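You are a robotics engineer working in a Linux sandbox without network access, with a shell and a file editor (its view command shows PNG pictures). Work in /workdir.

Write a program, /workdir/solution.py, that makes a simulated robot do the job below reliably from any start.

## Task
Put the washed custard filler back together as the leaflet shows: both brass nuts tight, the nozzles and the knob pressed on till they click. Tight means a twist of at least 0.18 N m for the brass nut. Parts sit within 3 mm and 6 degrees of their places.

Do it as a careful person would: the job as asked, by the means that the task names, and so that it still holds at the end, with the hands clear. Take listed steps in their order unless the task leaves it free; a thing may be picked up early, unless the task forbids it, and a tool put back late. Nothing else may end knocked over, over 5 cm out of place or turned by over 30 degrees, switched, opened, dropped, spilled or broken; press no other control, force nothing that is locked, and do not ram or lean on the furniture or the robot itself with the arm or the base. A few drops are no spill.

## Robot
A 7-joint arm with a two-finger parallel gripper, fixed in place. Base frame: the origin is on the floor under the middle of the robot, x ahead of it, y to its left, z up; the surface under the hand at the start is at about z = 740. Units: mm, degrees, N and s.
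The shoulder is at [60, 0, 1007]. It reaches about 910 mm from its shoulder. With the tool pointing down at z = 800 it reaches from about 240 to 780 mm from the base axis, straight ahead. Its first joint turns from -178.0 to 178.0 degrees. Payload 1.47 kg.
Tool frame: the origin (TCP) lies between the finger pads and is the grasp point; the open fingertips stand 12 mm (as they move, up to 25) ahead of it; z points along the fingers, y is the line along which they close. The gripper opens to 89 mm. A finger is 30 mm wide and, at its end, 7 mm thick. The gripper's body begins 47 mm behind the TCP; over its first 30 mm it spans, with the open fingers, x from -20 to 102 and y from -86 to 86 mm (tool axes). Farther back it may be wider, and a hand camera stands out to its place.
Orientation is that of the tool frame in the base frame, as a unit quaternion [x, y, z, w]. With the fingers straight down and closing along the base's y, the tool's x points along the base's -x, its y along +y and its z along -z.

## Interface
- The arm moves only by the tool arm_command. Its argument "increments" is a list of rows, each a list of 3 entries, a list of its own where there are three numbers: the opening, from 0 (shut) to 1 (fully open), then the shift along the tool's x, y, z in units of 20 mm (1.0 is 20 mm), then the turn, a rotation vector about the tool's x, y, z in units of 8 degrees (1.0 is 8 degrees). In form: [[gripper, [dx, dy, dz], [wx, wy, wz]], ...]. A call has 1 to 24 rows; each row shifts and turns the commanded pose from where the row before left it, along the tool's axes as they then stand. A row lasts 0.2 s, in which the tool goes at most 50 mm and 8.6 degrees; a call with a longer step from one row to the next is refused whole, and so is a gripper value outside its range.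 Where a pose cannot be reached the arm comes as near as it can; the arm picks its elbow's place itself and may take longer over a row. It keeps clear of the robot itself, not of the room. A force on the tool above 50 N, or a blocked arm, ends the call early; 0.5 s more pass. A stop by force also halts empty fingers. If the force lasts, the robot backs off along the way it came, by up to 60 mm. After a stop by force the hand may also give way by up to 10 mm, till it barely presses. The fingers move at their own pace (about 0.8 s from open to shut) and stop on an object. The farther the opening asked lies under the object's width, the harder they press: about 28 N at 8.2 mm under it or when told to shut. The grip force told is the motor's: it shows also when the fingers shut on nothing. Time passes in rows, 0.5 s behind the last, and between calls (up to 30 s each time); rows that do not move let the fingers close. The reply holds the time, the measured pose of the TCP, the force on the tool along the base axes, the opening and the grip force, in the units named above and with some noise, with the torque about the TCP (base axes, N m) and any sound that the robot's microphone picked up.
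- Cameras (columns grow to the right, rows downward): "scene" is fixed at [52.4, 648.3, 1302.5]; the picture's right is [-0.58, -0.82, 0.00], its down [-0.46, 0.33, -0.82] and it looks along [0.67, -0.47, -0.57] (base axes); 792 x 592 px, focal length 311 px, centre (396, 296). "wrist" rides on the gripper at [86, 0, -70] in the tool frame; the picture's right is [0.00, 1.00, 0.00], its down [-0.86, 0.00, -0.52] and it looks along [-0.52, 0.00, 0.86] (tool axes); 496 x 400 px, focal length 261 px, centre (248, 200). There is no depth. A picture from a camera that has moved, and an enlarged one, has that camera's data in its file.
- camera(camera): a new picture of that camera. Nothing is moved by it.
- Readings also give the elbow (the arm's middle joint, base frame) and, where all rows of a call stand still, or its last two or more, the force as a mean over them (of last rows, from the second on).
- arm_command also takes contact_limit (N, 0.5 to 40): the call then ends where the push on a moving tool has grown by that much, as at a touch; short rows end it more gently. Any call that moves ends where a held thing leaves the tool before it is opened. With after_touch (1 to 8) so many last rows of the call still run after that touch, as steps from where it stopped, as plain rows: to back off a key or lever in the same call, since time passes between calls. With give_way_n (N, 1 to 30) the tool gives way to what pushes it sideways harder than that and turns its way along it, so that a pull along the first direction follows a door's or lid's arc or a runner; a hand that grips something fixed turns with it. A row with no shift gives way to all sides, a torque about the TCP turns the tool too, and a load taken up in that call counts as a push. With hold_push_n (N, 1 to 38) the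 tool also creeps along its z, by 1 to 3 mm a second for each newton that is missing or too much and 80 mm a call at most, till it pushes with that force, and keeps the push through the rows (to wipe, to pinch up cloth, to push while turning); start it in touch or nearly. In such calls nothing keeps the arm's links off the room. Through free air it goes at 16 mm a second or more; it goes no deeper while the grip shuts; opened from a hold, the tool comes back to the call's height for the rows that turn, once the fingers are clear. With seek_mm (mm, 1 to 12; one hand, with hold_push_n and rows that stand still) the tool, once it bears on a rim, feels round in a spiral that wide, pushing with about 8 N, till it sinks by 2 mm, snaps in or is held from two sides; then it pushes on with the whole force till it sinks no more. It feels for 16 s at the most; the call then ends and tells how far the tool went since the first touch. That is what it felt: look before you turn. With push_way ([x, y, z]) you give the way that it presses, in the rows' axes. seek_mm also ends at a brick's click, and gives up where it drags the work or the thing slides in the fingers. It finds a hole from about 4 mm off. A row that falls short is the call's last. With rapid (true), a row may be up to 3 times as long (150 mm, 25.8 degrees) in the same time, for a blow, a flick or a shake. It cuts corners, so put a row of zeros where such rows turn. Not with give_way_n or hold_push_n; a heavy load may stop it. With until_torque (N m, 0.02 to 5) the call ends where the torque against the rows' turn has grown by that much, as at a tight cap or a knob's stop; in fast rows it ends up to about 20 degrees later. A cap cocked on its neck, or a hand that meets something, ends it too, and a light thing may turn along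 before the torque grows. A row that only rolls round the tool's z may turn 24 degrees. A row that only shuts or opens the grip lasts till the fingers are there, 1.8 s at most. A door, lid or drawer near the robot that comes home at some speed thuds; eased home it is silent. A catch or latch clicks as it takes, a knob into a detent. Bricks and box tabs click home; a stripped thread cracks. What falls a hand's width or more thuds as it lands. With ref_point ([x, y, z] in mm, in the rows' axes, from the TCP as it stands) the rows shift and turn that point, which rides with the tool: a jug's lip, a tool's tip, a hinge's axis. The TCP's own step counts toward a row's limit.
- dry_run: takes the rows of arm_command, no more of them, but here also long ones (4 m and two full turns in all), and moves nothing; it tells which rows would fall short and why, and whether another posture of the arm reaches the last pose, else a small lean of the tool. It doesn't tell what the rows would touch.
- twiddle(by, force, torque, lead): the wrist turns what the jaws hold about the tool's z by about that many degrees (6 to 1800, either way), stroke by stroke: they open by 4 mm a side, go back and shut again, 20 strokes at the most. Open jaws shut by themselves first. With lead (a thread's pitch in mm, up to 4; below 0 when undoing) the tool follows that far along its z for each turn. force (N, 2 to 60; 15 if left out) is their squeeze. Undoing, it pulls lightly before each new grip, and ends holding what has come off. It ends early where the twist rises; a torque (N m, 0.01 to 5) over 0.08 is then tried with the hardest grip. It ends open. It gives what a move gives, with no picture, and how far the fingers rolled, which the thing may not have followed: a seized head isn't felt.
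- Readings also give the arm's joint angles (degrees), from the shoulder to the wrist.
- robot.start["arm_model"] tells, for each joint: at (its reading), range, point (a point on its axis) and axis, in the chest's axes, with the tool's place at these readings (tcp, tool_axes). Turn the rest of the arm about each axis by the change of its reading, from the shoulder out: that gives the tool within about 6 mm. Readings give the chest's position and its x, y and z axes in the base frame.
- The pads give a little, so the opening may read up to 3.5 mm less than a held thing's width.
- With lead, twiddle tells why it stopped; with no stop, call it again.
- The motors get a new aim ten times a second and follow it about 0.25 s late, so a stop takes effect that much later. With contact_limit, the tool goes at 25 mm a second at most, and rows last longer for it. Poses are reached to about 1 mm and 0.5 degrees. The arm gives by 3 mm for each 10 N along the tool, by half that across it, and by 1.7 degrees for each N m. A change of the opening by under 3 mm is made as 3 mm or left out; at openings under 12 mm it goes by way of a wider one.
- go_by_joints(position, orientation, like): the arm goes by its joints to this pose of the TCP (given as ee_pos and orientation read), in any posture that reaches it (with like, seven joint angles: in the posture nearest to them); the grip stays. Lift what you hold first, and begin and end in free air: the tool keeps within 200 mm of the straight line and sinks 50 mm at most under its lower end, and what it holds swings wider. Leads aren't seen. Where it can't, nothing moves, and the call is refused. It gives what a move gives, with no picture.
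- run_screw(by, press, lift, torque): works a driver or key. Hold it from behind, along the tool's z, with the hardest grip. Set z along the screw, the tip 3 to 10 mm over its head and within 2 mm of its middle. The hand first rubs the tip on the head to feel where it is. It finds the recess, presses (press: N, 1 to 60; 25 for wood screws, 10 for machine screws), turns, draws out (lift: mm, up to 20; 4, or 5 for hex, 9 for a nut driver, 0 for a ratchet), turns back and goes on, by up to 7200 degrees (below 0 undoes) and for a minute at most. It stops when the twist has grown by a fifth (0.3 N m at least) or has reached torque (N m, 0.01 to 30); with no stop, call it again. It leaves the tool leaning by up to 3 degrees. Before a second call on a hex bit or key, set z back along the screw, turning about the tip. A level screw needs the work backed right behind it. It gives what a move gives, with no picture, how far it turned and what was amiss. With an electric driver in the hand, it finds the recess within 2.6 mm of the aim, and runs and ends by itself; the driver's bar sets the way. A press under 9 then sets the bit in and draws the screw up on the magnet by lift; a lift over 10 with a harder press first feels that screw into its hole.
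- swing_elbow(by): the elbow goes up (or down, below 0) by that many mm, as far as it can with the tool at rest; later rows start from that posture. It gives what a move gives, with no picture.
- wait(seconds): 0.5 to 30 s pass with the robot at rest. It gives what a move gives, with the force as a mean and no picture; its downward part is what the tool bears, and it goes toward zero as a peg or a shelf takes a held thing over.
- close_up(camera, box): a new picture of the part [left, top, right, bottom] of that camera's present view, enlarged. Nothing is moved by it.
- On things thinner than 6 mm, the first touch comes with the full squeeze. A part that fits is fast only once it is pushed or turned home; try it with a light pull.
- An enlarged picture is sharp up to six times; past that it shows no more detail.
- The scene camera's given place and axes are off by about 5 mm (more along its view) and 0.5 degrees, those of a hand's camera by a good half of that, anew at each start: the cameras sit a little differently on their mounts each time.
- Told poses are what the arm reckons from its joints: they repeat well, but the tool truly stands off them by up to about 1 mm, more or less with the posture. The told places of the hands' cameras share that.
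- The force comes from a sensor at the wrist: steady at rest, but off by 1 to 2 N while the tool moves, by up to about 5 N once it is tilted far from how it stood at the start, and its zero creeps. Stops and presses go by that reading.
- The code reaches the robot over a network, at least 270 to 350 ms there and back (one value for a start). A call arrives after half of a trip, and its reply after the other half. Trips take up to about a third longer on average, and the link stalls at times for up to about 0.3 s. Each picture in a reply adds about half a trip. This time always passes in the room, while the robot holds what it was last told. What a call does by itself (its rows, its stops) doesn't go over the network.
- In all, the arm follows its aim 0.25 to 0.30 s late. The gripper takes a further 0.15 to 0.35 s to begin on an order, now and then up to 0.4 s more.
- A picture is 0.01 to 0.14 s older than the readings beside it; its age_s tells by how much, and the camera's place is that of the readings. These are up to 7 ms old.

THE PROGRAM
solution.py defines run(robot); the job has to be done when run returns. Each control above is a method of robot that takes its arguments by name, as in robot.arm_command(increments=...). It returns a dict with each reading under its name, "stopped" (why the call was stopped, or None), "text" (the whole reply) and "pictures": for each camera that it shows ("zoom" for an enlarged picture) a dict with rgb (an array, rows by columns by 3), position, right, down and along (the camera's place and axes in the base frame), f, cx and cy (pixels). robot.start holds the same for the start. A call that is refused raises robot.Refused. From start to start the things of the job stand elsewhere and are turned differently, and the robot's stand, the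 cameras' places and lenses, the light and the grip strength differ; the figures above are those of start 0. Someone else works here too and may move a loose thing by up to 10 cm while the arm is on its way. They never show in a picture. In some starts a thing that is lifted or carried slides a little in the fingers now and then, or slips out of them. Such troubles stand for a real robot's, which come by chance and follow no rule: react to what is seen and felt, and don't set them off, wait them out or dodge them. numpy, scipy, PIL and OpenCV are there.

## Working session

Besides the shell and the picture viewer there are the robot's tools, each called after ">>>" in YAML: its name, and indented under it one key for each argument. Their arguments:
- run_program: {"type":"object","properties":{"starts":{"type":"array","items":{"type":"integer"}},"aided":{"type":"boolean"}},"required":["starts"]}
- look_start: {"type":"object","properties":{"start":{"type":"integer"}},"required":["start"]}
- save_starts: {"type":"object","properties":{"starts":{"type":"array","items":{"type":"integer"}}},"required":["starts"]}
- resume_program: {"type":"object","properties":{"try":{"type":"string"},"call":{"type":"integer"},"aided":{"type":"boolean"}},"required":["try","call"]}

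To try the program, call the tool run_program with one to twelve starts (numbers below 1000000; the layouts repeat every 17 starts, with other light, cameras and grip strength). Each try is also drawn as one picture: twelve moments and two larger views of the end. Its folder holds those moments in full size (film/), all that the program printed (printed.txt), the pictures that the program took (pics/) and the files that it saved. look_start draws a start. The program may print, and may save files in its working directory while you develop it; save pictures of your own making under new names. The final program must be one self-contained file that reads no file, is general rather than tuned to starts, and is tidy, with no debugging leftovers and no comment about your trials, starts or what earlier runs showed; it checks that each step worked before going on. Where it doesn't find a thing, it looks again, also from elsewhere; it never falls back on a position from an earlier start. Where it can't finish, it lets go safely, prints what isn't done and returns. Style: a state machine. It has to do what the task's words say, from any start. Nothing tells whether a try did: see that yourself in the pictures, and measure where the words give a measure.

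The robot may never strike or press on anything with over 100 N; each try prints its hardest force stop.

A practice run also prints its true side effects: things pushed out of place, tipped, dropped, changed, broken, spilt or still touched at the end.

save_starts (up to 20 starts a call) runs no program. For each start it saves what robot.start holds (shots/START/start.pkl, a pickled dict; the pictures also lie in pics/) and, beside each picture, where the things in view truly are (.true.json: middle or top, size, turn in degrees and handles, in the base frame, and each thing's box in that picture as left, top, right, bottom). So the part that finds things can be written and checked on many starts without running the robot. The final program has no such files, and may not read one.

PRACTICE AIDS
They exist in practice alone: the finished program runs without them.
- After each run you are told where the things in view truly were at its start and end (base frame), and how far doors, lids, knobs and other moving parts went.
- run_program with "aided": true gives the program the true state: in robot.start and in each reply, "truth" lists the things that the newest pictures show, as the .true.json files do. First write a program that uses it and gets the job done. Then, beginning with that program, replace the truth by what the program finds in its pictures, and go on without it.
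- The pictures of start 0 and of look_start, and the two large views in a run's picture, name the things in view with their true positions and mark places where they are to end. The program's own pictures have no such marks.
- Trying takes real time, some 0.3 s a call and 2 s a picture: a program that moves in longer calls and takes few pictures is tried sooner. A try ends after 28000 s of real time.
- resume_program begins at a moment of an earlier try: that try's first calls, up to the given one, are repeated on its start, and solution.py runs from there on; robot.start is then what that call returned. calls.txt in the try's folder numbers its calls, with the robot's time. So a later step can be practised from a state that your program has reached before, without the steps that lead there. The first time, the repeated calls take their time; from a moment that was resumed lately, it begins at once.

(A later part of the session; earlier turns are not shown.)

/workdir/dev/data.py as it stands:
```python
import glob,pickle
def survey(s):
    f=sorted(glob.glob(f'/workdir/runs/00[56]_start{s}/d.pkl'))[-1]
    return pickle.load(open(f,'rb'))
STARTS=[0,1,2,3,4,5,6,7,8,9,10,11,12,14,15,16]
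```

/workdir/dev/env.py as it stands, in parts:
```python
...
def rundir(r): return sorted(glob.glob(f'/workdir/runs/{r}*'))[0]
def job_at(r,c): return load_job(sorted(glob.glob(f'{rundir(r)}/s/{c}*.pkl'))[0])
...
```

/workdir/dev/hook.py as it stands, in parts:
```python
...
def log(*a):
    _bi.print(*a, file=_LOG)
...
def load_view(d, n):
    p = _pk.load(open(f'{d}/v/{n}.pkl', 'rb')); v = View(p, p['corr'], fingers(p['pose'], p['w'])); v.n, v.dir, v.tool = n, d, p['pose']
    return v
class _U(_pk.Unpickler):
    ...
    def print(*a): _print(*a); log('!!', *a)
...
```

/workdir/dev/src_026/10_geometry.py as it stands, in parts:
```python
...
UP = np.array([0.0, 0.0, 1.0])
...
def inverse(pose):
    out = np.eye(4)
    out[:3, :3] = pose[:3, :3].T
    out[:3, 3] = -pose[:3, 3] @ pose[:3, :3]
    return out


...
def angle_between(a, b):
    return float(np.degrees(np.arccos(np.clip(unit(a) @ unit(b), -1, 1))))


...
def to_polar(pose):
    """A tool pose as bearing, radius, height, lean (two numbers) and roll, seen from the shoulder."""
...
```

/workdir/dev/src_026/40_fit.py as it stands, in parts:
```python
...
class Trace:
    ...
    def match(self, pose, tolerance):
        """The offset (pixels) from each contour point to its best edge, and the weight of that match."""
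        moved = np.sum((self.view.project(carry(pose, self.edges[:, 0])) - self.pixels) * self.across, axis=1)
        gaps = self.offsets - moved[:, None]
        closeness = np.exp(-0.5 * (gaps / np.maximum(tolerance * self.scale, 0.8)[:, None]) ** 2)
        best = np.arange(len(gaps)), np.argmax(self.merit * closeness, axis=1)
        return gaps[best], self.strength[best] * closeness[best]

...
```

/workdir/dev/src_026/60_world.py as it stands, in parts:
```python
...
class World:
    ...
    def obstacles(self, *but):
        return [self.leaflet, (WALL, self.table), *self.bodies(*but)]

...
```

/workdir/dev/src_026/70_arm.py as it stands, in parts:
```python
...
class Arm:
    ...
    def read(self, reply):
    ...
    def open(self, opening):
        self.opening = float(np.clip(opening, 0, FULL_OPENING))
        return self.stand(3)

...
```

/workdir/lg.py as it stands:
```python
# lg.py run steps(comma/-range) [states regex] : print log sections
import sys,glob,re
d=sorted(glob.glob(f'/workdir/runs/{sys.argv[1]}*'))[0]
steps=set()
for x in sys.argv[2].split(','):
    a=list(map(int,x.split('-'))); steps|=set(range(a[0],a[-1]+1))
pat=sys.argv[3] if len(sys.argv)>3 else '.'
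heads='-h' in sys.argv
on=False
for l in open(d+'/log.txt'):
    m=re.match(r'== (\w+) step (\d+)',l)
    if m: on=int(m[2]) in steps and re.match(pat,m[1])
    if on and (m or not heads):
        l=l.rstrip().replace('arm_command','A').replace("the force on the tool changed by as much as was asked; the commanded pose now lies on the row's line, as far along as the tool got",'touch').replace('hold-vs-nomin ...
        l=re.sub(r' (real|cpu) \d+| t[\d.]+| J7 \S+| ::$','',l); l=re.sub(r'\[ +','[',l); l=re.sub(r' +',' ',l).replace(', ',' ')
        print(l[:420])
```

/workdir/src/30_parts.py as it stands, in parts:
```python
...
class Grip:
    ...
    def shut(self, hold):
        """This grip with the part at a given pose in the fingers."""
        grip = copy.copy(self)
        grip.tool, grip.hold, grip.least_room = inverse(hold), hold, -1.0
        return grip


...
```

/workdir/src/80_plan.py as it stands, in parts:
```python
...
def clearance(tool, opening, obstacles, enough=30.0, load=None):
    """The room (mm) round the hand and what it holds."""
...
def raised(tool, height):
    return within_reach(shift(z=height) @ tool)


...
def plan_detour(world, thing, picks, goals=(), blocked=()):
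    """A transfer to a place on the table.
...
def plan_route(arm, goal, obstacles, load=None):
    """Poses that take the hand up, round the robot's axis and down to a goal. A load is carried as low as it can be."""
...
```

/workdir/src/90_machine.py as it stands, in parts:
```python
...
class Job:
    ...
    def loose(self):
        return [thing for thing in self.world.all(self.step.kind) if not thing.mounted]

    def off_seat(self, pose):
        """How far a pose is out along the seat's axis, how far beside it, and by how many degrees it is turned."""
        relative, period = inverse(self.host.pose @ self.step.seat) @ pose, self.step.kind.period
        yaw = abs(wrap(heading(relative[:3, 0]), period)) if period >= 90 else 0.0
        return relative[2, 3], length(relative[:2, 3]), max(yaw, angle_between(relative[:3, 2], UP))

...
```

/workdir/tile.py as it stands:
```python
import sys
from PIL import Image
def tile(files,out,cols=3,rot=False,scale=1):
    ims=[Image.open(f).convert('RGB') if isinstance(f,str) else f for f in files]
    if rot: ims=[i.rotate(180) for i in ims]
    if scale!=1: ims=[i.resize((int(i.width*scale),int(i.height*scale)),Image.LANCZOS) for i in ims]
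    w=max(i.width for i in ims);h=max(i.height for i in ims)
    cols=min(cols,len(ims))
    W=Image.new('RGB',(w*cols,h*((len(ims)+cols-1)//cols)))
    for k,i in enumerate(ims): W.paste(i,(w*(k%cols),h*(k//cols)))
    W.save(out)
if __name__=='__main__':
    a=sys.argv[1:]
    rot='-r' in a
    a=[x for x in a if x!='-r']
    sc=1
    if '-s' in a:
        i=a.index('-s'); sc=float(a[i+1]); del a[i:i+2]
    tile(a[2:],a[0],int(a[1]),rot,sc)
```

```bash
cd /workdir && export OMP_NUM_THREADS=1 && cat > /tmp/a.py <<'E'
__name__='x'
exec(open('/workdir/dev/env.py').read())
import re
for r,step in (('027_start75',0),('027_start76',0),('027_start75',7),('027_start79',4),('027_start83',1)):
    print(r)
    for l in open(rundir(r)+'/log.txt'):
        m=re.match(r'== (choose|search|set_down) step (\d+) .* call (\d+)',l)
        if m and int(m[2])==step:
            j=job_at(r,f'{m[3]}_{m[1]}')
            print('  ',m[1],m[3],[(round(t.score,2),np.round(t.middle,1).tolist(),round(angle_between(t.pose[:3,2],UP)),np.round(j.off_seat(t.pose),1).tolist()) for t in j.loose()])
E
python3 /tmp/a.py | sed 's/np.float64//g'
```

```text
027_start75
   choose 48 [(1.52, [417.0, 218.3, 748.9], 0, [-80.3, 209.4, 0.1])]
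   search 64 [(1.52, [592.2, 333.9, 857.1], 0, [27.6, 0.8, 0.2])]
   choose 109 [((1.8), [389.0, 685.0, 764.9], 99, [-54.4, 408.5, 98.8])]
   search 112 [((1.8), [389.0, 685.0, 764.9], 99, [-54.4, 408.5, 98.8])]
   choose 120 [((1.58), [241.0, 635.3, 752.1], 74, [-71.0, 454.4, 73.9])]
   search 123 [((1.58), [241.0, 635.3, 752.1], 74, [-71.0, 454.4, 73.9])]
   choose 131 [((1.68), [313.8, 637.7, 750.6], 31, [-77.7, 410.6, 30.8])]
   search 134 [((1.68), [313.8, 637.7, 750.6], 31, [-77.7, 410.6, 30.8])]
   choose 142 [((1.63), [305.7, 641.3, 772.4], 42, [-54.8, 424.9, 42.4])]
   search 145 [((1.63), [305.7, 641.3, 772.4], 42, [-54.8, 424.9, 42.4])]
   choose 153 [((1.89), [311.5, 641.7, 758.8], 39, [-68.8, 421.6, 38.9])]
   search 156 [((1.89), [311.5, 641.7, 758.8], 39, [-68.8, 421.6, 38.9])]
   choose 164 [((1.66), [310.5, 636.9, 755.8], 46, [-71.1, 412.9, 45.5])]
   search 167 [((1.66), [310.5, 636.9, 755.8], 46, [-71.1, 412.9, 45.5])]
   choose 175 [((1.79), [309.7, 642.1, 754.5], 51, [-71.8, 424.1, 50.6])]
   search 178 [((1.79), [309.7, 642.1, 754.5], 51, [-71.8, 424.1, 50.6])]
   choose 186 [((1.62), [304.2, 638.4, 768.8], 24, [-60.0, 415.8, 24.2])]
   choose 191 [((1.62), [310.1, 636.7, 771.7], 35, [-56.3, 410.3, 34.6])]
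   search 194 [((1.62), [310.1, 636.7, 771.7], 35, [-56.3, 410.3, 34.6])]
   choose 202 [((1.65), [304.5, 641.0, 769.2], 23, [-59.7, 418.6, 22.6])]
   choose 205 [((1.65), [302.5, 644.8, 766.6], 25, [-62.1, 422.9, 24.5])]
027_start76
   choose 48 [(1.58, [573.8, 441.2, 748.0], 0, [-81.2, 277.8, 0.2])]
   search 64 [(1.58, [319.8, 327.4, 856.2], 0, [28.0, 0.3, 0.1])]
   search 109 [((1.56), [403.2, 254.4, 812.1], 86, [-7.6, 111.2, 86.2])]
   choose 117 [((1.69), [344.4, 298.4, 807.7], 90, [-11.5, 41.0, 90.0])]
   search 120 [((1.69), [344.4, 298.4, 807.7], 90, [-11.5, 41.0, 90.0])]
   search 165 [((1.74), [66.4, 646.3, 750.9], 69, [-72.2, 415.4, 69.0])]
   choose 173 [((1.51), [155.8, 667.3, 766.7], 15, [-62.2, 375.7, 15.2])]
   set_down 182 [((1.51), [155.8, 667.3, 766.7], 15, [-62.2, 375.7, 15.2])]
   set_down 188 [((1.51), [155.8, 667.3, 766.7], 15, [-62.2, 375.7, 15.2])]
   choose 193 [((1.51), [155.8, 667.3, 766.7], 15, [-62.2, 375.7, 15.2])]
   search 199 [((1.51), [155.8, 667.3, 766.7], 15, [-62.2, 375.7, 15.2])]
   choose 207 [((1.26), [69.9, 646.8, 752.1], 66, [-71.6, 407.5, 65.3])]
   set_down 216 [((1.26), [69.9, 646.8, 752.1], 66, [-71.6, 407.5, 65.3])]
   choose 222 [((1.26), [69.9, 646.8, 752.1], 66, [-71.6, 407.5, 65.3])]
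   search 228 [((1.26), [69.9, 646.8, 752.1], 66, [-71.6, 407.5, 65.3])]
   choose 273 [((1.87), [311.7, 341.2, 811.2], 59, [-12.7, 20.4, 58.8])]
   search 276 [((1.87), [311.7, 341.2, 811.2], 59, [-12.7, 20.4, 58.8])]
   choose 321 [((1.93), [313.9, 320.9, 815.2], 56, [-9.0, 12.8, 56.1])]
027_start75
   choose 454 [(1.18, [307.9, 639.1, 760.6], 5, [-104.7, 371.1, 5.1])]
   search 471 [(1.18, [483.4, 392.0, 912.0], 1, [46.2, 70.1, 6.6])]
   choose 477 [((1.79), [577.2, 482.5, 769.5], 63, [-90.9, 183.3, 62.4])]
   search 487 [((1.79), [576.3, 481.9, 770.6], 61, [-90.1, 182.2, 60.5])]
   choose 493 [((2.34), [555.6, 458.1, 751.2], 0, [-115.4, 141.7, 2.9])]
   search 496 [((2.34), [555.6, 458.1, 751.2], 0, [-115.4, 141.7, 2.9])]
   choose 502 [((2.32), [555.7, 458.2, 751.3], 0, [-115.3, 141.8, 2.7])]
   search 505 [((2.32), [555.7, 458.2, 751.3], 0, [-115.3, 141.8, 2.7])]
   choose 511 [((2.27), [555.6, 458.3, 751.1], 0, [-115.5, 141.9, 2.6])]
   search 514 [((2.27), [555.6, 458.3, 751.1], 0, [-115.5, 141.9, 2.6])]
   choose 520 [((2.27), [555.8, 458.4, 751.8], 0, [-114.8, 142.0, 2.5])]
   search 523 [((2.27), [555.8, 458.4, 751.8], 0, [-114.8, 142.0, 2.5])]
   choose 529 [((2.32), [555.7, 458.5, 751.2], 1, [-115.4, 142.2, 2.6])]
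   search 532 [((2.32), [555.7, 458.5, 751.2], 1, [-115.4, 142.2, 2.6])]
   choose 538 [((2.38), [555.6, 458.4, 751.3], 1, [-115.3, 142.1, 2.4])]
   search 541 [((2.38), [555.6, 458.4, 751.3], 1, [-115.3, 142.1, 2.4])]
   choose 547 [((2.37), [555.5, 458.5, 751.4], 1, [-115.2, 142.2, 2.3])]
   search 550 [((2.37), [555.5, 458.5, 751.4], 1, [-115.2, 142.2, 2.3])]
   choose 556 [((2.41), [555.5, 458.3, 751.7], 1, [-114.9, 142.1, 2.4])]
   search 559 [((2.41), [555.5, 458.3, 751.7], 1, [-114.9, 142.1, 2.4])]
   choose 565 [((2.35), [555.4, 458.7, 751.6], 1, [-115.0, 142.3, 2.3])]
027_start79
   choose 183 [((2.58), [342.3, 458.2, 752.0], 0, [-85.9, 137.5, 36.4])]
   search 185 [((2.58), [342.3, 458.2, 752.0], 0, [-85.9, 137.5, 36.4])]
   choose 193 [((2.57), [342.2, 458.1, 751.7], 0, [-86.2, 137.5, 36.4])]
   search 195 [((2.57), [342.2, 458.1, 751.7], 0, [-86.2, 137.5, 36.4])]
   choose 203 [((2.41), [342.1, 458.3, 751.9], 0, [-86.0, 137.7, 36.4])]
   search 205 [((2.41), [342.1, 458.3, 751.9], 0, [-86.0, 137.7, 36.4])]
   choose 213 [((2.52), [342.3, 458.1, 751.7], 0, [-86.2, 137.4, 36.1])]
   search 215 [((2.52), [342.3, 458.1, 751.7], 0, [-86.2, 137.4, 36.1])]
   choose 223 [((2.28), [342.2, 458.3, 752.0], 0, [-86.0, 137.6, 35.9])]
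   search 225 [((2.28), [342.2, 458.3, 752.0], 0, [-86.0, 137.6, 35.9])]
027_start83
   choose 74 [(1.43, [528.7, 65.6, 750.3], 0, [-11.5, 254.7, 86.0])]
   search 90 [(1.43, [526.7, 81.1, 790.8], 0, [29.0, 242.2, 78.9])]
   choose 96 [((2.49), [532.1, 73.0, 747.2], 178, [5.5, 252.0, 178.5])]
   set_down 106 [((2.49), [530.8, 72.5, 758.3], 179, [16.5, 251.3, 179.6])]
   search 112 [((2.49), [530.8, 72.5, 795.6], 75, [41.2, 244.5, 74.7])]
   choose 118 [((2.6), [505.0, 117.0, 748.2], 3, [-13.5, 201.3, 52.9])]
   search 127 [((2.6), [504.8, 116.7, 749.1], 1, [-12.6, 201.8, 53.0])]
   choose 133 [((2.63), [506.3, 116.9, 748.6], 2, [-13.0, 202.2, 53.0])]
   search 142 [((2.63), [505.7, 117.3, 749.5], 1, [-12.2, 201.6, 52.8])]
   choose 148 [((2.62), [506.3, 117.5, 748.5], 3, [-13.2, 201.7, 53.0])]
   search 157 [((2.62), [505.8, 117.9, 749.0], 1, [-12.6, 201.7, 53.0])]
   choose 163 [((2.63), [507.4, 118.1, 748.3], 1, [-13.4, 202.4, 52.9])]
   search 172 [((2.63), [507.1, 118.0, 749.8], 2, [-11.9, 202.7, 52.6])]
   choose 178 [((2.68), [508.0, 118.4, 748.3], 2, [-13.4, 202.7, 52.9])]
   search 187 [((2.68), [507.7, 118.7, 749.2], 2, [-12.5, 202.7, 52.9])]
   choose 193 [((2.71), [508.1, 118.2, 749.0], 2, [-12.7, 202.8, 53.0])]
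   search 202 [((2.71), [507.7, 118.7, 749.2], 2, [-12.5, 202.7, 53.0])]
   choose 208 [((2.74), [508.5, 118.4, 748.5], 1, [-13.2, 203.0, 53.0])]
   search 217 [((2.74), [507.6, 118.0, 748.8], 0, [-12.9, 202.9, 52.9])]
   choose 223 [((2.59), [508.6, 118.3, 750.2], 0, [-11.5, 203.3, 53.0])]
   search 232 [((2.59), [507.9, 117.7, 748.8], 1, [-12.9, 203.3, 52.8])]
   choose 238 [((2.59), [508.9, 118.3, 748.9], 0, [-12.8, 203.5, 53.2])]
   search 247 [((2.59), [508.1, 119.0, 749.5], 1, [-12.2, 202.2, 52.6])]
   choose 253 [((2.63), [508.8, 118.4, 748.6], 1, [-13.1, 203.4, 53.2])]
```

```bash
cd /workdir && export OMP_NUM_THREADS=1 && cat > /tmp/a.py <<'E'
__name__='x'
exec(open('/workdir/dev/env.py').read())
ims=[]
for r,ns in (('027_start75',(68,72,)),('027_start83',(121,123)),('027_start75',(480,482)),('027_start79',(189,193)),('027_start75',(490,))):
    for n in ns:
        try: v=load_view(rundir(r),n)
        except Exception as e: print(r,n,'none'); continue
        ims.append(Image.fromarray(cv2.resize((255*(v.rgb/255)**0.7).astype('u1'),(496,400))))
tile(ims,3).save('/tmp/a.png')
E
python3 /tmp/a.py; python3 lg.py 027_start83 1 "approach|pick" | sed -n 25,50p | cut -c1-260;  python3 lg.py 027_start76 0 "set_down|lift|pick" | cut -c1-300 | sed -n 12,40p
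```

```text
 #104 A[3] p[559.7 93.9 771.2] F[-0.82 0.63 0.75] T[-0.03 -0.12 0.1] w56.2 g26.0
== approach step 1 drip tray call 118
 #120 A[15] p[534.4 114.4 849.4] F[0.2 0.6 0.5] T[-0.09 0.04 0.0] w19.4 g0.1
 fit TRAY v[121] score 0.55 n193 at [504.76 117.18 750.26] moved [-0.26 0.17 -0.23] [0.09 0.01 -0.11]
 fit TRAY v[121] score 0.62 n292 at [504.52 116.72 747.83] moved [-0.49 -0.28 -0.34] [-0.08 -1.64 0.04]
 fit TRAY v[121] score 0.63 n187 at [504.74 116.36 745.9 ] moved [-0.28 -0.65 -2.27] [-2.89 -2.49 0.09]
 #122 A[3] p[532.0 116.7 793.5] F[-0.3 1.2 0.4] T[-0.17 -0.03 0.0] w19.4 g0.0
== pick step 1 drip tray call 122
 fit TRAY v[123] score 0.54 n179 at [504.52 117. 750.39] moved [-0.22 0.64 -0.09] [0.1 0.01 -0.11]
 fit TRAY v[123] score 0.71 n179 at [504.76 116.68 749.08] moved [0.02 0.32 3.18] [3.62 -1.83 0.02]
 fit TRAY v[123] score 0.70 n179 at [504.74 116.65 749.05] moved [0. 0.29 3.15] [3.52 -1.72 0.04]
 #124 A[6] {cl: 5} p[530.4 113.1 786.0] F[-0.6 0.4 1.2] T[-0.08 -0.01 0.01] w19.4 g0.4 :: row 5: touch
!! drip tray pick: the fingers met something
== approach step 1 drip tray call 133
 #135 A[14] p[481.3 118.7 852.0] F[-0.1 0.4 0.6] T[-0.07 0.01 0.01] w20.5 g0.2
 fit TRAY v[136] score 0.61 n238 at [505.47 117.37 749.92] moved [-0.82 0.52 -0.57] [0.1 0.08 -0.31]
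 fit TRAY v[136] score 0.73 n183 at [505.46 117.14 749.11] moved [-0.83 0.29 0.46] [-0.45 -0.32 0.13]
 fit TRAY v[136] score 0.76 n186 at [505.59 117.11 748.75] moved [-0.7 0.26 0.11] [-1.29 -0.99 -0.04]
 #137 A[3] p[480.3 120.0 796.0] F[-0.2 0.5 0.3] T[-0.08 -0.01 0.01] w20.5 g0.2
== pick step 1 drip tray call 137
 fit TRAY v[138] score 0.49 n213 at [505.18 117.54 750.22] moved [-0.41 0.43 -0.27] [0.1 0. 0.03]
 fit TRAY v[138] score 0.76 n174 at [505.66 117.34 749.52] moved [0.07 0.23 0.77] [0.71 0.25 0.31]
 fit TRAY v[138] score 0.64 n211 at [506.16 117.04 748.61] moved [0.58 -0.08 -0.14] [-0.18 0.65 -0.17]
 #139 A[7] {cl: 5} p[479.8 118.9 785.8] F[-0.7 0.5 2.0] T[-0.11 -0.04 -0.01] w20.5 g0.1 :: row 6: touch
!! drip tray pick: the fingers met something
== approach step 1 drip tray call 148
 fit COVER v[178] score 0.68 n442 at [161.14 666.9 764.39] moved [0.21 -0.21 0.04] [-0. -0.11 0.01]
 fit COVER v[178] score 0.68 n441 at [161.14 666.9 764.39] moved [0.21 -0.21 0.04] [-0. -0.11 0.01]
 #179 A[6] {cl: 5} p[161.3 666.8 785.3] F[0.2 0.0 0.3] T[-0.01 0.02 0.0] w58.0 g0.1
 #180 A[3] p[161.2 666.9 785.7] F[0.16 0.03 0.32] T[0.01 0.01 0.0] w44.8 g28.0
== lift step 0 dose knob call 180 H [-0.18 0. 0.13] [0. 0. 0.] to-seat [-476.75 -66.49 13.39] [0.31 0.11 0.14]
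 #181 A[4] p[161.9 666.2 825.7] F[0.3 -0.4 -1.6] T[0.03 0.05 -0.01] w44.8 g27.6
 fit COVER v[182] score 0.66 n445 at [161.32 666.68 804.85] moved [-0.01 0.35 0.13] [-0.22 0.22 -0.08]
 fit COVER v[182] score 0.66 n447 at [161.31 666.69 804.87] moved [-0.02 0.36 0.15] [-0.28 0.26 -0.08]
== set_down step 0 dose knob call 182 H [0.2 -0.22 -0. ] [0.03 -0.31 0.08] to-seat [-476.49 -66.6 53.85] [-0.06 0.16 0.05]
 #184 A[24] p[415.0 323.8 868.9] F[-2.1 -1.3 1.5] T[-0.02 0.07 0.0] w44.8 g27.2 :: stops so far: 1 the hardest at 50 N | row 19: the force on the tool passed its limit at 50 N (the readings are from after the stop); the commanded pose is now the measured one
!! dose knob set_down: row 19: the force on the tool passed its limit at 50 N (the readings are from after the stop); the commanded pose is now the measured one
== set_down step 0 dose knob call 188 H [-3.18 -0.25 3.99] [-1.22 -31.92 3.35] to-seat [-63.15 -196.19 118.19] [-34.14 -1.53 0.76]
 #190 A[13] p[574.0 419.9 817.4] F[-0.2 0.1 -0.7] T[-0.02 -0.01 -0.02] w44.8 g27.3 :: stops so far: 1 the hardest at 50 N
 #191 A[11] {cl: 6} p[574.2 419.9 778.0] F[0.1 0.3 2.5] T[-0.11 -0.11 0.03] w44.8 g27.3 :: stops so far: 1 the hardest at 50 N
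 #192 A[3] p[574.1 419.8 778.1] F[0.09 -0.13 0.09] T[0.03 -0.02 -0.01] w58.0 g0.1 :: stops so far: 1 the hardest at 50 N
 #193 A[4] p[566.6 408.4 851.6] F[0.3 -0.2 0.2] T[0.01 0.03 0.01] w58.0 g0.0 :: stops so far: 1 the hardest at 50 N
== pick step 0 dose knob call 211
 fit GASKET v[212] score 0.78 n433 at [104.18 597. 754.18] moved [0.13 -0.38 -0.35] [0.03 -0.02 -0. ]
 fit GASKET v[212] score 0.78 n434 at [104.17 597.01 754.19] moved [0.12 -0.37 -0.35] [0.02 -0.01 -0. ]
 #213 A[6] {cl: 5} p[104.1 597.3 772.4] F[0.1 -0.2 -0.1] T[0.02 0.03 -0.01] w71.6 g0.0 :: stops so far: 1 the hardest at 50 N
 #214 A[3] p[104.2 597.3 772.4] F[0.04 -0.2 -0.08] T[0.05 -0.01 -0.01] w58.0 g27.6 :: stops so far: 1 the hardest at 50 N
== lift step 0 dose knob call 214 H [-0.19 0. 0.75] [0. 0. 0.] to-seat [778.34 -39.36 13.19] [-0.29 0.28 179.84]
 #215 A[4] p[104.1 597.1 811.6] F[0.1 -0.3 -0.6] T[0.03 0.01 -0.01] w58.0 g27.9 :: stops so far: 1 the hardest at 50 N
 fit GASKET v[216] score 0.76 n413 at [103.88 596.86 794.09] moved [0.23 -0.55 0.38] [-0.38 -0.08 0. ]
 fit GASKET v[216] score 0.76 n414 at [103.87 596.87 794.15] moved [0.22 -0.54 0.44] [-0.44 -0.01 -0. ]
== set_down step 0 dose knob call 216 H [-0.62 -0.21 0.37] [0.24 -0.3 -0. ] to-seat [778.44 -38.75 53.09] [0.09 0. 179.86]
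 #218 A[24] p[483.4 448.3 813.1] F[0.0 0.2 -0.6] T[-0.03 -0.01 -0.01] w58.0 g27.6 :: stops so far: 1 the hardest at 50 N
 #219 A[11] p[687.6 79.3 799.3] F[0.3 0.0 -0.3] T[-0.01 0.05 -0.01] w58.0 g28.3 :: stops so far: 1 the hardest at 50 N
 #220 A[11] {cl: 6} p[687.6 79.9 762.1] F[-0.1 -0.2 0.4] T[0.03 0.0 0.0] w58.0 g27.5 :: stops so far: 1 the hardest at 50 N | row 11: touchTraceback (most recent call last):
    format = EXTENSION[ext]
             ~~~~~~~~~^^^^^
KeyError: ''

The above exception was the direct cause of the following exception:

Traceback (most recent call last):
  File "/tmp/a.py", line 9, in <module>
    tile(ims,3).save('/tmp/a.png')
    ~~~~^^^^^^^
  File "/workdir/tile.py", line 11, in tile
    W.save(out)
    ~~~~~~^^^^^
ValueError: unknown file extension: 
```

View /tmp/a.png

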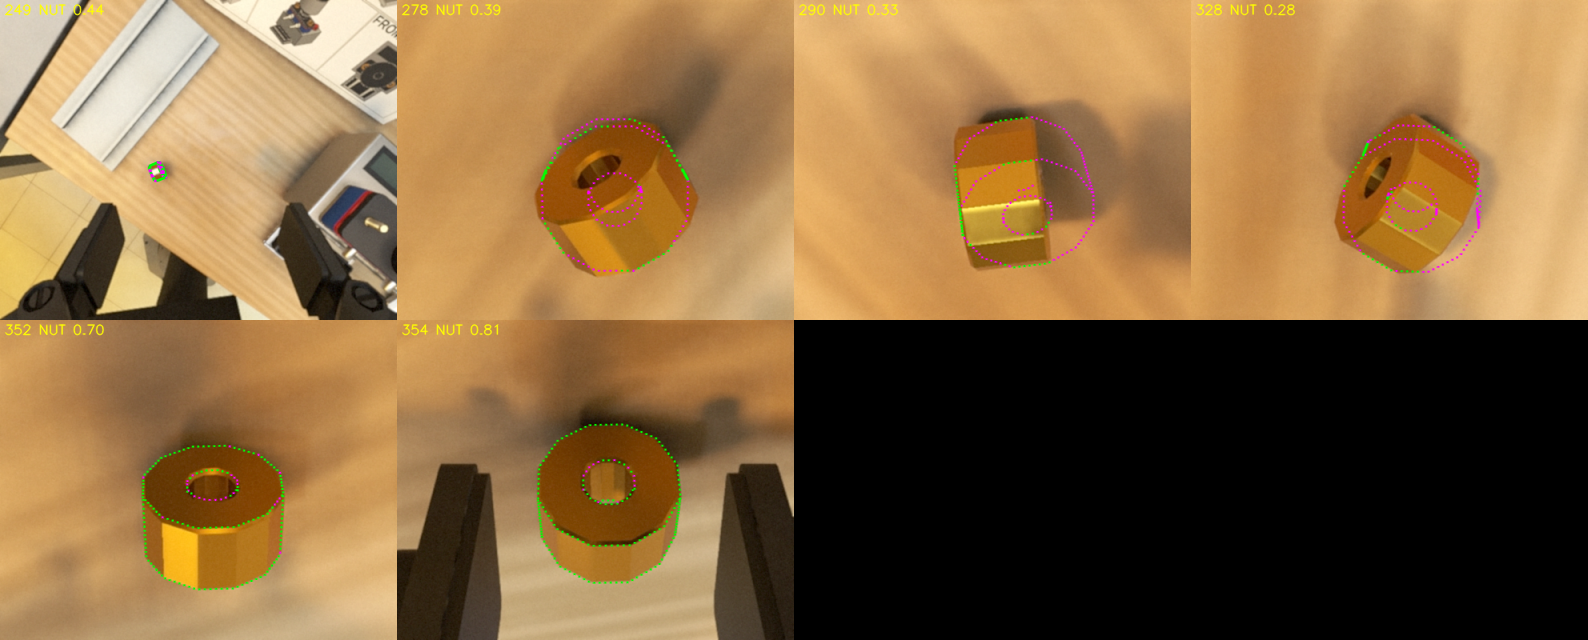

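```bash
cd /workdir && export OMP_NUM_THREADS=1 && cat tile.py && sed -i "s#tile(ims,3).save('/tmp/a.png')#tile(ims,'/tmp/a.png',3)#" /tmp/a.py && python3 /tmp/a.py
```

```text
import sys
from PIL import Image
def tile(files,out,cols=3,rot=False,scale=1):
    ims=[Image.open(f).convert('RGB') if isinstance(f,str) else f for f in files]
    if rot: ims=[i.rotate(180) for i in ims]
    if scale!=1: ims=[i.resize((int(i.width*scale),int(i.height*scale)),Image.LANCZOS) for i in ims]
    w=max(i.width for i in ims);h=max(i.height for i in ims)
    cols=min(cols,len(ims))
    W=Image.new('RGB',(w*cols,h*((len(ims)+cols-1)//cols)))
    for k,i in enumerate(ims): W.paste(i,(w*(k%cols),h*(k//cols)))
    W.save(out)
if __name__=='__main__':
    a=sys.argv[1:]
    rot='-r' in a
    a=[x for x in a if x!='-r']
    sc=1
    if '-s' in a:
        i=a.index('-s'); sc=float(a[i+1]); del a[i:i+2]
    tile(a[2:],a[0],int(a[1]),rot,sc)
```

View /tmp/a.png

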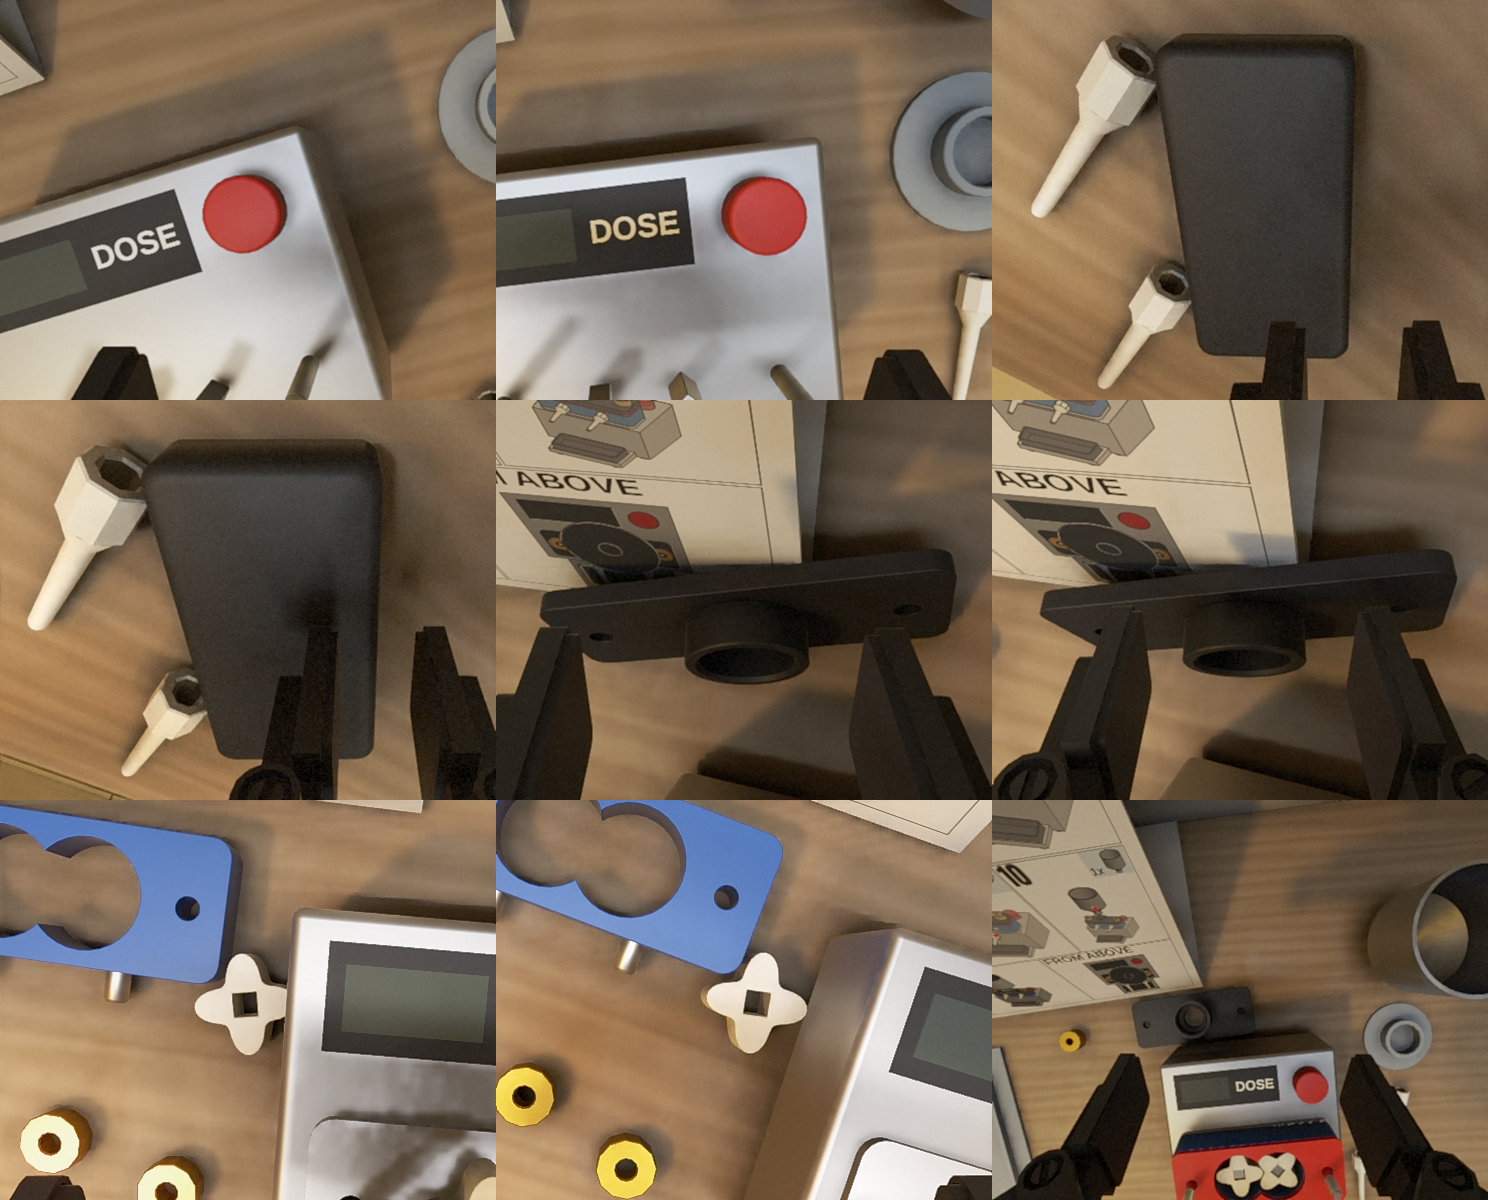

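```bash
cd /workdir && export OMP_NUM_THREADS=1 && cat > /tmp/a.py <<'E'
__name__='x'
exec(open('/workdir/dev/env.py').read())
j=job_at('027_start76','182_set_down'); W=j.world
for t in W.things: print(t.kind.name,np.round(t.middle))
picks=[(0,j.grip.shut(j.hold))]
_,level,rest=plan_detour(W,j.thing,picks,blocked=j.loose())
print(level,rest[:3,3])
goal=raised(rest@inverse(j.hold),j.grip.lift); load=(j.thing.kind.shape,j.hold); obs=W.obstacles(j.thing)
R=plan_route(j.arm,goal,obs,load)
for i,p in enumerate(R,1): print(i,np.round(p[:3,3]),np.round(to_polar(p)),round(clearance(p,j.arm.width,obs,30,load),1))
E
python3 /tmp/a.py; grep -A1 "#184" runs/027_start76/log.txt | cut -c1-250; grep "#181" runs/027_start76/log.txt | cut -c1-250
```

```text
filler base [408. 350. 808.]
pump housing [292. 529. 751.]
pump gasket [105. 598. 752.]
follower plate [771. 164. 768.]
wear plate [ 48. 527. 757.]
hopper lid [584.  22. 756.]
pump cover [161. 667. 805.]
drip tray [503. 101. 749.]
hopper [745. 340. 791.]
hopper stand [601. 277. 749.]
lobe rotor [248. 391. 750.]
lobe rotor [173. 478. 750.]
brass nut [228. 310. 746.]
brass nut [340. 203. 746.]
filling nozzle [420. 171. 746.]
filling nozzle [474. 160. 746.]
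dose knob [156. 667. 767.]
<x.Grip object at 0x7f42f16272f0> [573.68 418.89 738.99]
1 [159. 624. 826.] [ 81. 632. 826.  -0.  -0. -29.] 13.6
2 [156. 581. 826.] [ 81. 589. 826.  -0.  -0. -27.] 29.3
3 [154. 539. 826.] [ 80. 547. 826.  -0.  -0. -25.] 30
4 [151. 496. 826.] [ 80. 505. 826.  -0.  -0. -24.] 30
5 [148. 454. 826.] [ 79. 462. 826.  -0.  -0. -22.] 30
6 [146. 411. 826.] [ 78. 420. 826.  -0.  -0. -20.] 30
7 [168. 406. 826.] [ 75. 420. 826.  -0.  -0.  -9.] 30
8 [191. 399. 826.] [ 72. 420. 826.   0.  -0.   1.] 30
9 [213. 391. 826.] [ 69. 420. 826.   0.  -0.  12.] 18.7
10 [213. 391. 851.] [ 69. 420. 851.   0.  -0.  12.] 18.7
11 [213. 391. 876.] [ 69. 420. 876.   0.  -0.  12.] 30
12 [252. 374. 886.] [ 63. 420. 886.   0.  -0.  12.] 23.5
13 [289. 352. 886.] [ 57. 420. 886.   0.  -0.  12.] 21.0
14 [324. 326. 886.] [ 51. 420. 886.   0.  -0.  12.] 20.4
15 [357. 297. 876.] [ 45. 420. 876.   0.  -0.  12.] 14.3
16 [393. 318. 874.] [ 44. 460. 874.   0.  -0.  12.] -3.8
17 [429. 338. 872.] [ 42. 500. 872.   0.  -0.  13.] -5.5
18 [465. 358. 871.] [ 41. 541. 871.   0.  -0.  13.] 8.8
19 [501. 378. 869.] [ 41. 581. 869.   0.  -0.  13.] 19.8
20 [538. 398. 867.] [ 40. 622. 867.   0.  -0.  12.] 30
21 [574. 419. 866.] [ 39. 663. 866.   0.  -0.  12.] 30
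22 [574. 419. 839.] [ 39. 663. 839.   0.  -0.  12.] 30
23 [574. 419. 812.] [ 39. 663. 812.   0.  -0.  12.] 28.2
   #184 t385.9 arm_command[24]  p[415.0, 323.8, 868.9] F[-2.1, -1.3, 1.5] T[-0.02, 0.07, 0.0] w44.8 g27.2 J7 48,11,-6,120,2,51,-14,135,74,1285 :: stops so far: 1, the hardest at 50 N | stopped in row 19: the force on the tool passed its limit at 50 N
!! dose knob, set_down: stopped in row 19: the force on the tool passed its limit at 50 N (the readings are from after the stop); the commanded pose is now the measured one
   #181 t376.9 arm_command[4]  p[161.9, 666.2, 825.7] F[0.3, -0.4, -1.6] T[0.03, 0.05, -0.01] w44.8 g27.6 J7 77,50,7,67,-6,63,33,111,252,1157 :: 
```

```bash
cd /workdir && python3 lg.py 027_start30 6 "choose|approach|pick|lift|set_down" | cut -c1-230 | head -48; python3 lg.py 027_start73 7 "pick" | cut -c1-230 | head -30
```

```text
== choose step 6 pump gasket call 199
== approach step 6 pump gasket call 199
 #201 A[13] p[96.3 658.2 855.5] F[-0.1 0.2 -0.1] T[-0.03 0.02 0.01] w71.6 g0.0
 fit GASKET v[202] score 0.82 n441 at [87.77 664.29 754.6 ] moved [-1.74 -0.77 0.56] [-0.22 1. 0.25]
 fit GASKET v[202] score 0.82 n441 at [87.77 664.29 754.6 ] moved [-1.74 -0.77 0.56] [-0.22 1. 0.25]
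 #203 A[3] p[95.3 658.0 801.8] F[0.0 0.0 0.2] T[-0.01 0.01 0.0] w71.6 g0.0
== pick step 6 pump gasket call 203
 fit GASKET v[204] score 0.80 n443 at [87.81 664.28 755.01] moved [0.04 -0.01 0.41] [0.06 -0.08 -0. ]
 fit GASKET v[204] score 0.80 n443 at [87.81 664.28 755.01] moved [0.04 -0.01 0.41] [0.06 -0.08 -0. ]
 #205 A[6] {cl: 5} p[91.9 662.4 780.7] F[0.1 -0.5 3.7] T[0.12 -0.15 -0.05] w72.4 g0.8
 #206 A[3] p[93.3 665.4 787.3] F[0.91 0.91 8.6] T[0.02 -0.15 0.02] w0.0 g21.7
!! pump gasket pick: the fingers missed it
== choose step 6 pump gasket call 215
== approach step 6 pump gasket call 215
 #217 A[12] p[73.5 646.1 850.7] F[-0.1 0.0 -0.1] T[-0.01 0.0 0.0] w71.6 g0.0
 fit GASKET v[218] score 0.81 n458 at [72.41 645.22 754.82] moved [-0.64 -0.78 0.72] [0.62 -0.38 0.08]
 fit GASKET v[218] score 0.81 n458 at [72.41 645.22 754.82] moved [-0.64 -0.78 0.72] [0.62 -0.38 0.08]
 #219 A[3] p[73.0 644.5 796.7] F[0.4 -0.2 -0.1] T[0.04 0.01 -0.02] w71.6 g0.0
== pick step 6 pump gasket call 219
 fit GASKET v[220] score 0.82 n456 at [72.65 645.28 754.38] moved [0.24 0.07 -0.44] [-0.09 0.13 -0.01]
 fit GASKET v[220] score 0.82 n456 at [72.64 645.29 754.38] moved [0.23 0.07 -0.43] [-0.1 0.13 -0.01]
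 #221 A[6] {cl: 5} p[72.0 645.1 772.0] F[-0.1 -0.3 -0.1] T[0.02 0.01 0.01] w71.6 g0.1
 #222 A[3] p[72.2 645.4 773.0] F[0.07 0.01 1.35] T[-0.04 0.04 0.01] w58.0 g26.9
== lift step 6 pump gasket call 222 H [-0.44 0. 1.15] [0. 0. 0.] to-seat [-375.4 -35.16 -95.96] [-0.44 0.5 5.17]
 #223 A[4] p[73.0 645.2 812.9] F[-0.1 0.0 -0.2] T[-0.01 0.01 0.0] w58.0 g26.8
 fit GASKET v[224] score 0.79 n415 at [72.73 644.7 794.07] moved [0.05 -0.33 0.16] [-0.13 -0.29 -0.08]
 fit GASKET v[224] score 0.79 n414 at [72.72 644.7 794.09] moved [0.04 -0.33 0.18] [-0.1 -0.31 -0.08]
== choose step 6 pump gasket call 237
== approach step 6 pump gasket call 237
 #239 A[18] p[186.8 597.5 841.2] F[-0.3 0.0 0.1] T[-0.01 -0.01 0.0] w72.0 g0.0
 fit GASKET v[240] score 0.79 n457 at [185.11 597.34 744.25] moved [-0.51 -0.78 -0.05] [-0. -0.14 0.01]
 fit GASKET v[240] score 0.79 n457 at [185.13 597.34 744.27] moved [-0.49 -0.78 -0.03] [-0.01 -0.14 0.01]
 #241 A[3] p[186.8 595.9 786.9] F[-0.2 -0.1 0.0] T[0.02 -0.02 0.01] w72.0 g0.0
== pick step 6 pump gasket call 241
 fit GASKET v[242] score 0.81 n455 at [185.03 597.68 744.31] moved [-0.08 0.34 0.06] [-0.25 0.16 0.01]
 fit GASKET v[242] score 0.81 n455 at [185.03 597.68 744.31] moved [-0.08 0.34 0.06] [-0.25 0.16 0. ]
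 #243 A[7] {cl: 5} p[185.7 597.4 760.8] F[-0.1 0.1 0.1] T[-0.02 0.02 0.0] w72.0 g0.0
 #244 A[3] p[185.7 597.8 762.3] F[-0.1 -0.32 1.55] T[-0.11 0.06 0.0] w58.0 g26.8
== lift step 6 pump gasket call 244 H [-0.04 0. 0.52] [0. 0. 0.] to-seat [260.4 -5.56 -106.55] [3.08 -0.08 -150.93]
 #245 A[4] p[185.6 597.0 800.6] F[-0.4 -0.2 -0.7] T[0.01 -0.03 0.01] w58.0 g26.8
 fit GASKET v[246] score 0.78 n413 at [184.83 597.72 782.81] moved [0.25 0.12 -0.21] [0.05 0.04 0.11]
 fit GASKET v[246] score 0.77 n413 at [184.82 597.72 782.78] moved [0.24 0.12 -0.25] [0.06 0.06 0.1 ]
== pick step 7 pump cover call 276
 fit COVER v[277] score 0.64 n514 at [152.7 727.87 765.58] moved [-0.2 -0.29 0.12] [-0.09 -0.09 0.11]
 fit COVER v[277] score 0.64 n514 at [152.7 727.87 765.58] moved [-0.2 -0.29 0.12] [-0.09 -0.09 0.11]
 #278 A[6] {cl: 5} p[151.3 724.0 788.8] F[-0.1 0.2 -0.1] T[-0.03 -0.01 -0.02] w57.6 g0.1
 #279 A[3] p[152.1 723.2 789.0] F[-0.15 0.14 -0.3] T[-0.02 -0.06 -0.02] w44.8 g27.3
== pick step 7 pump cover call 298
 fit COVER v[299] score 0.67 n423 at [467.36 517.32 770.7 ] moved [-0.06 0.21 -0.24] [-0.06 0.07 0.03]
 fit COVER v[299] score 0.67 n423 at [467.36 517.33 770.7 ] moved [-0.06 0.21 -0.24] [-0.06 0.07 0.03]
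 #300 A[7] {cl: 5} p[466.8 517.4 818.4] F[0.4 -0.1 -0.3] T[0.02 0.03 0.01] w54.0 g0.2
 #301 A[3] p[467.3 517.5 818.3] F[0.31 0.02 -0.09] T[0.01 0.03 0.0] w0.0 g17.2
!! pump cover pick: the fingers missed it
== pick step 7 pump cover call 314
 fit COVER v[315] score 0.62 n483 at [456.08 506.99 766.48] moved [-0.14 0.16 0.03] [-0.12 -0.13 -0.07]
 fit COVER v[315] score 0.62 n483 at [456.08 506.99 766.48] moved [-0.14 0.16 0.03] [-0.12 -0.12 -0.07]
 #316 A[6] {cl: 5} p[444.9 505.1 790.1] F[-0.1 0.1 -0.3] T[-0.02 -0.03 -0.02] w58.0 g0.0
 #317 A[3] p[445.3 505.1 790.3] F[0.13 -0.06 -0.09] T[-0.04 0.02 -0.02] w43.6 g28.2
```

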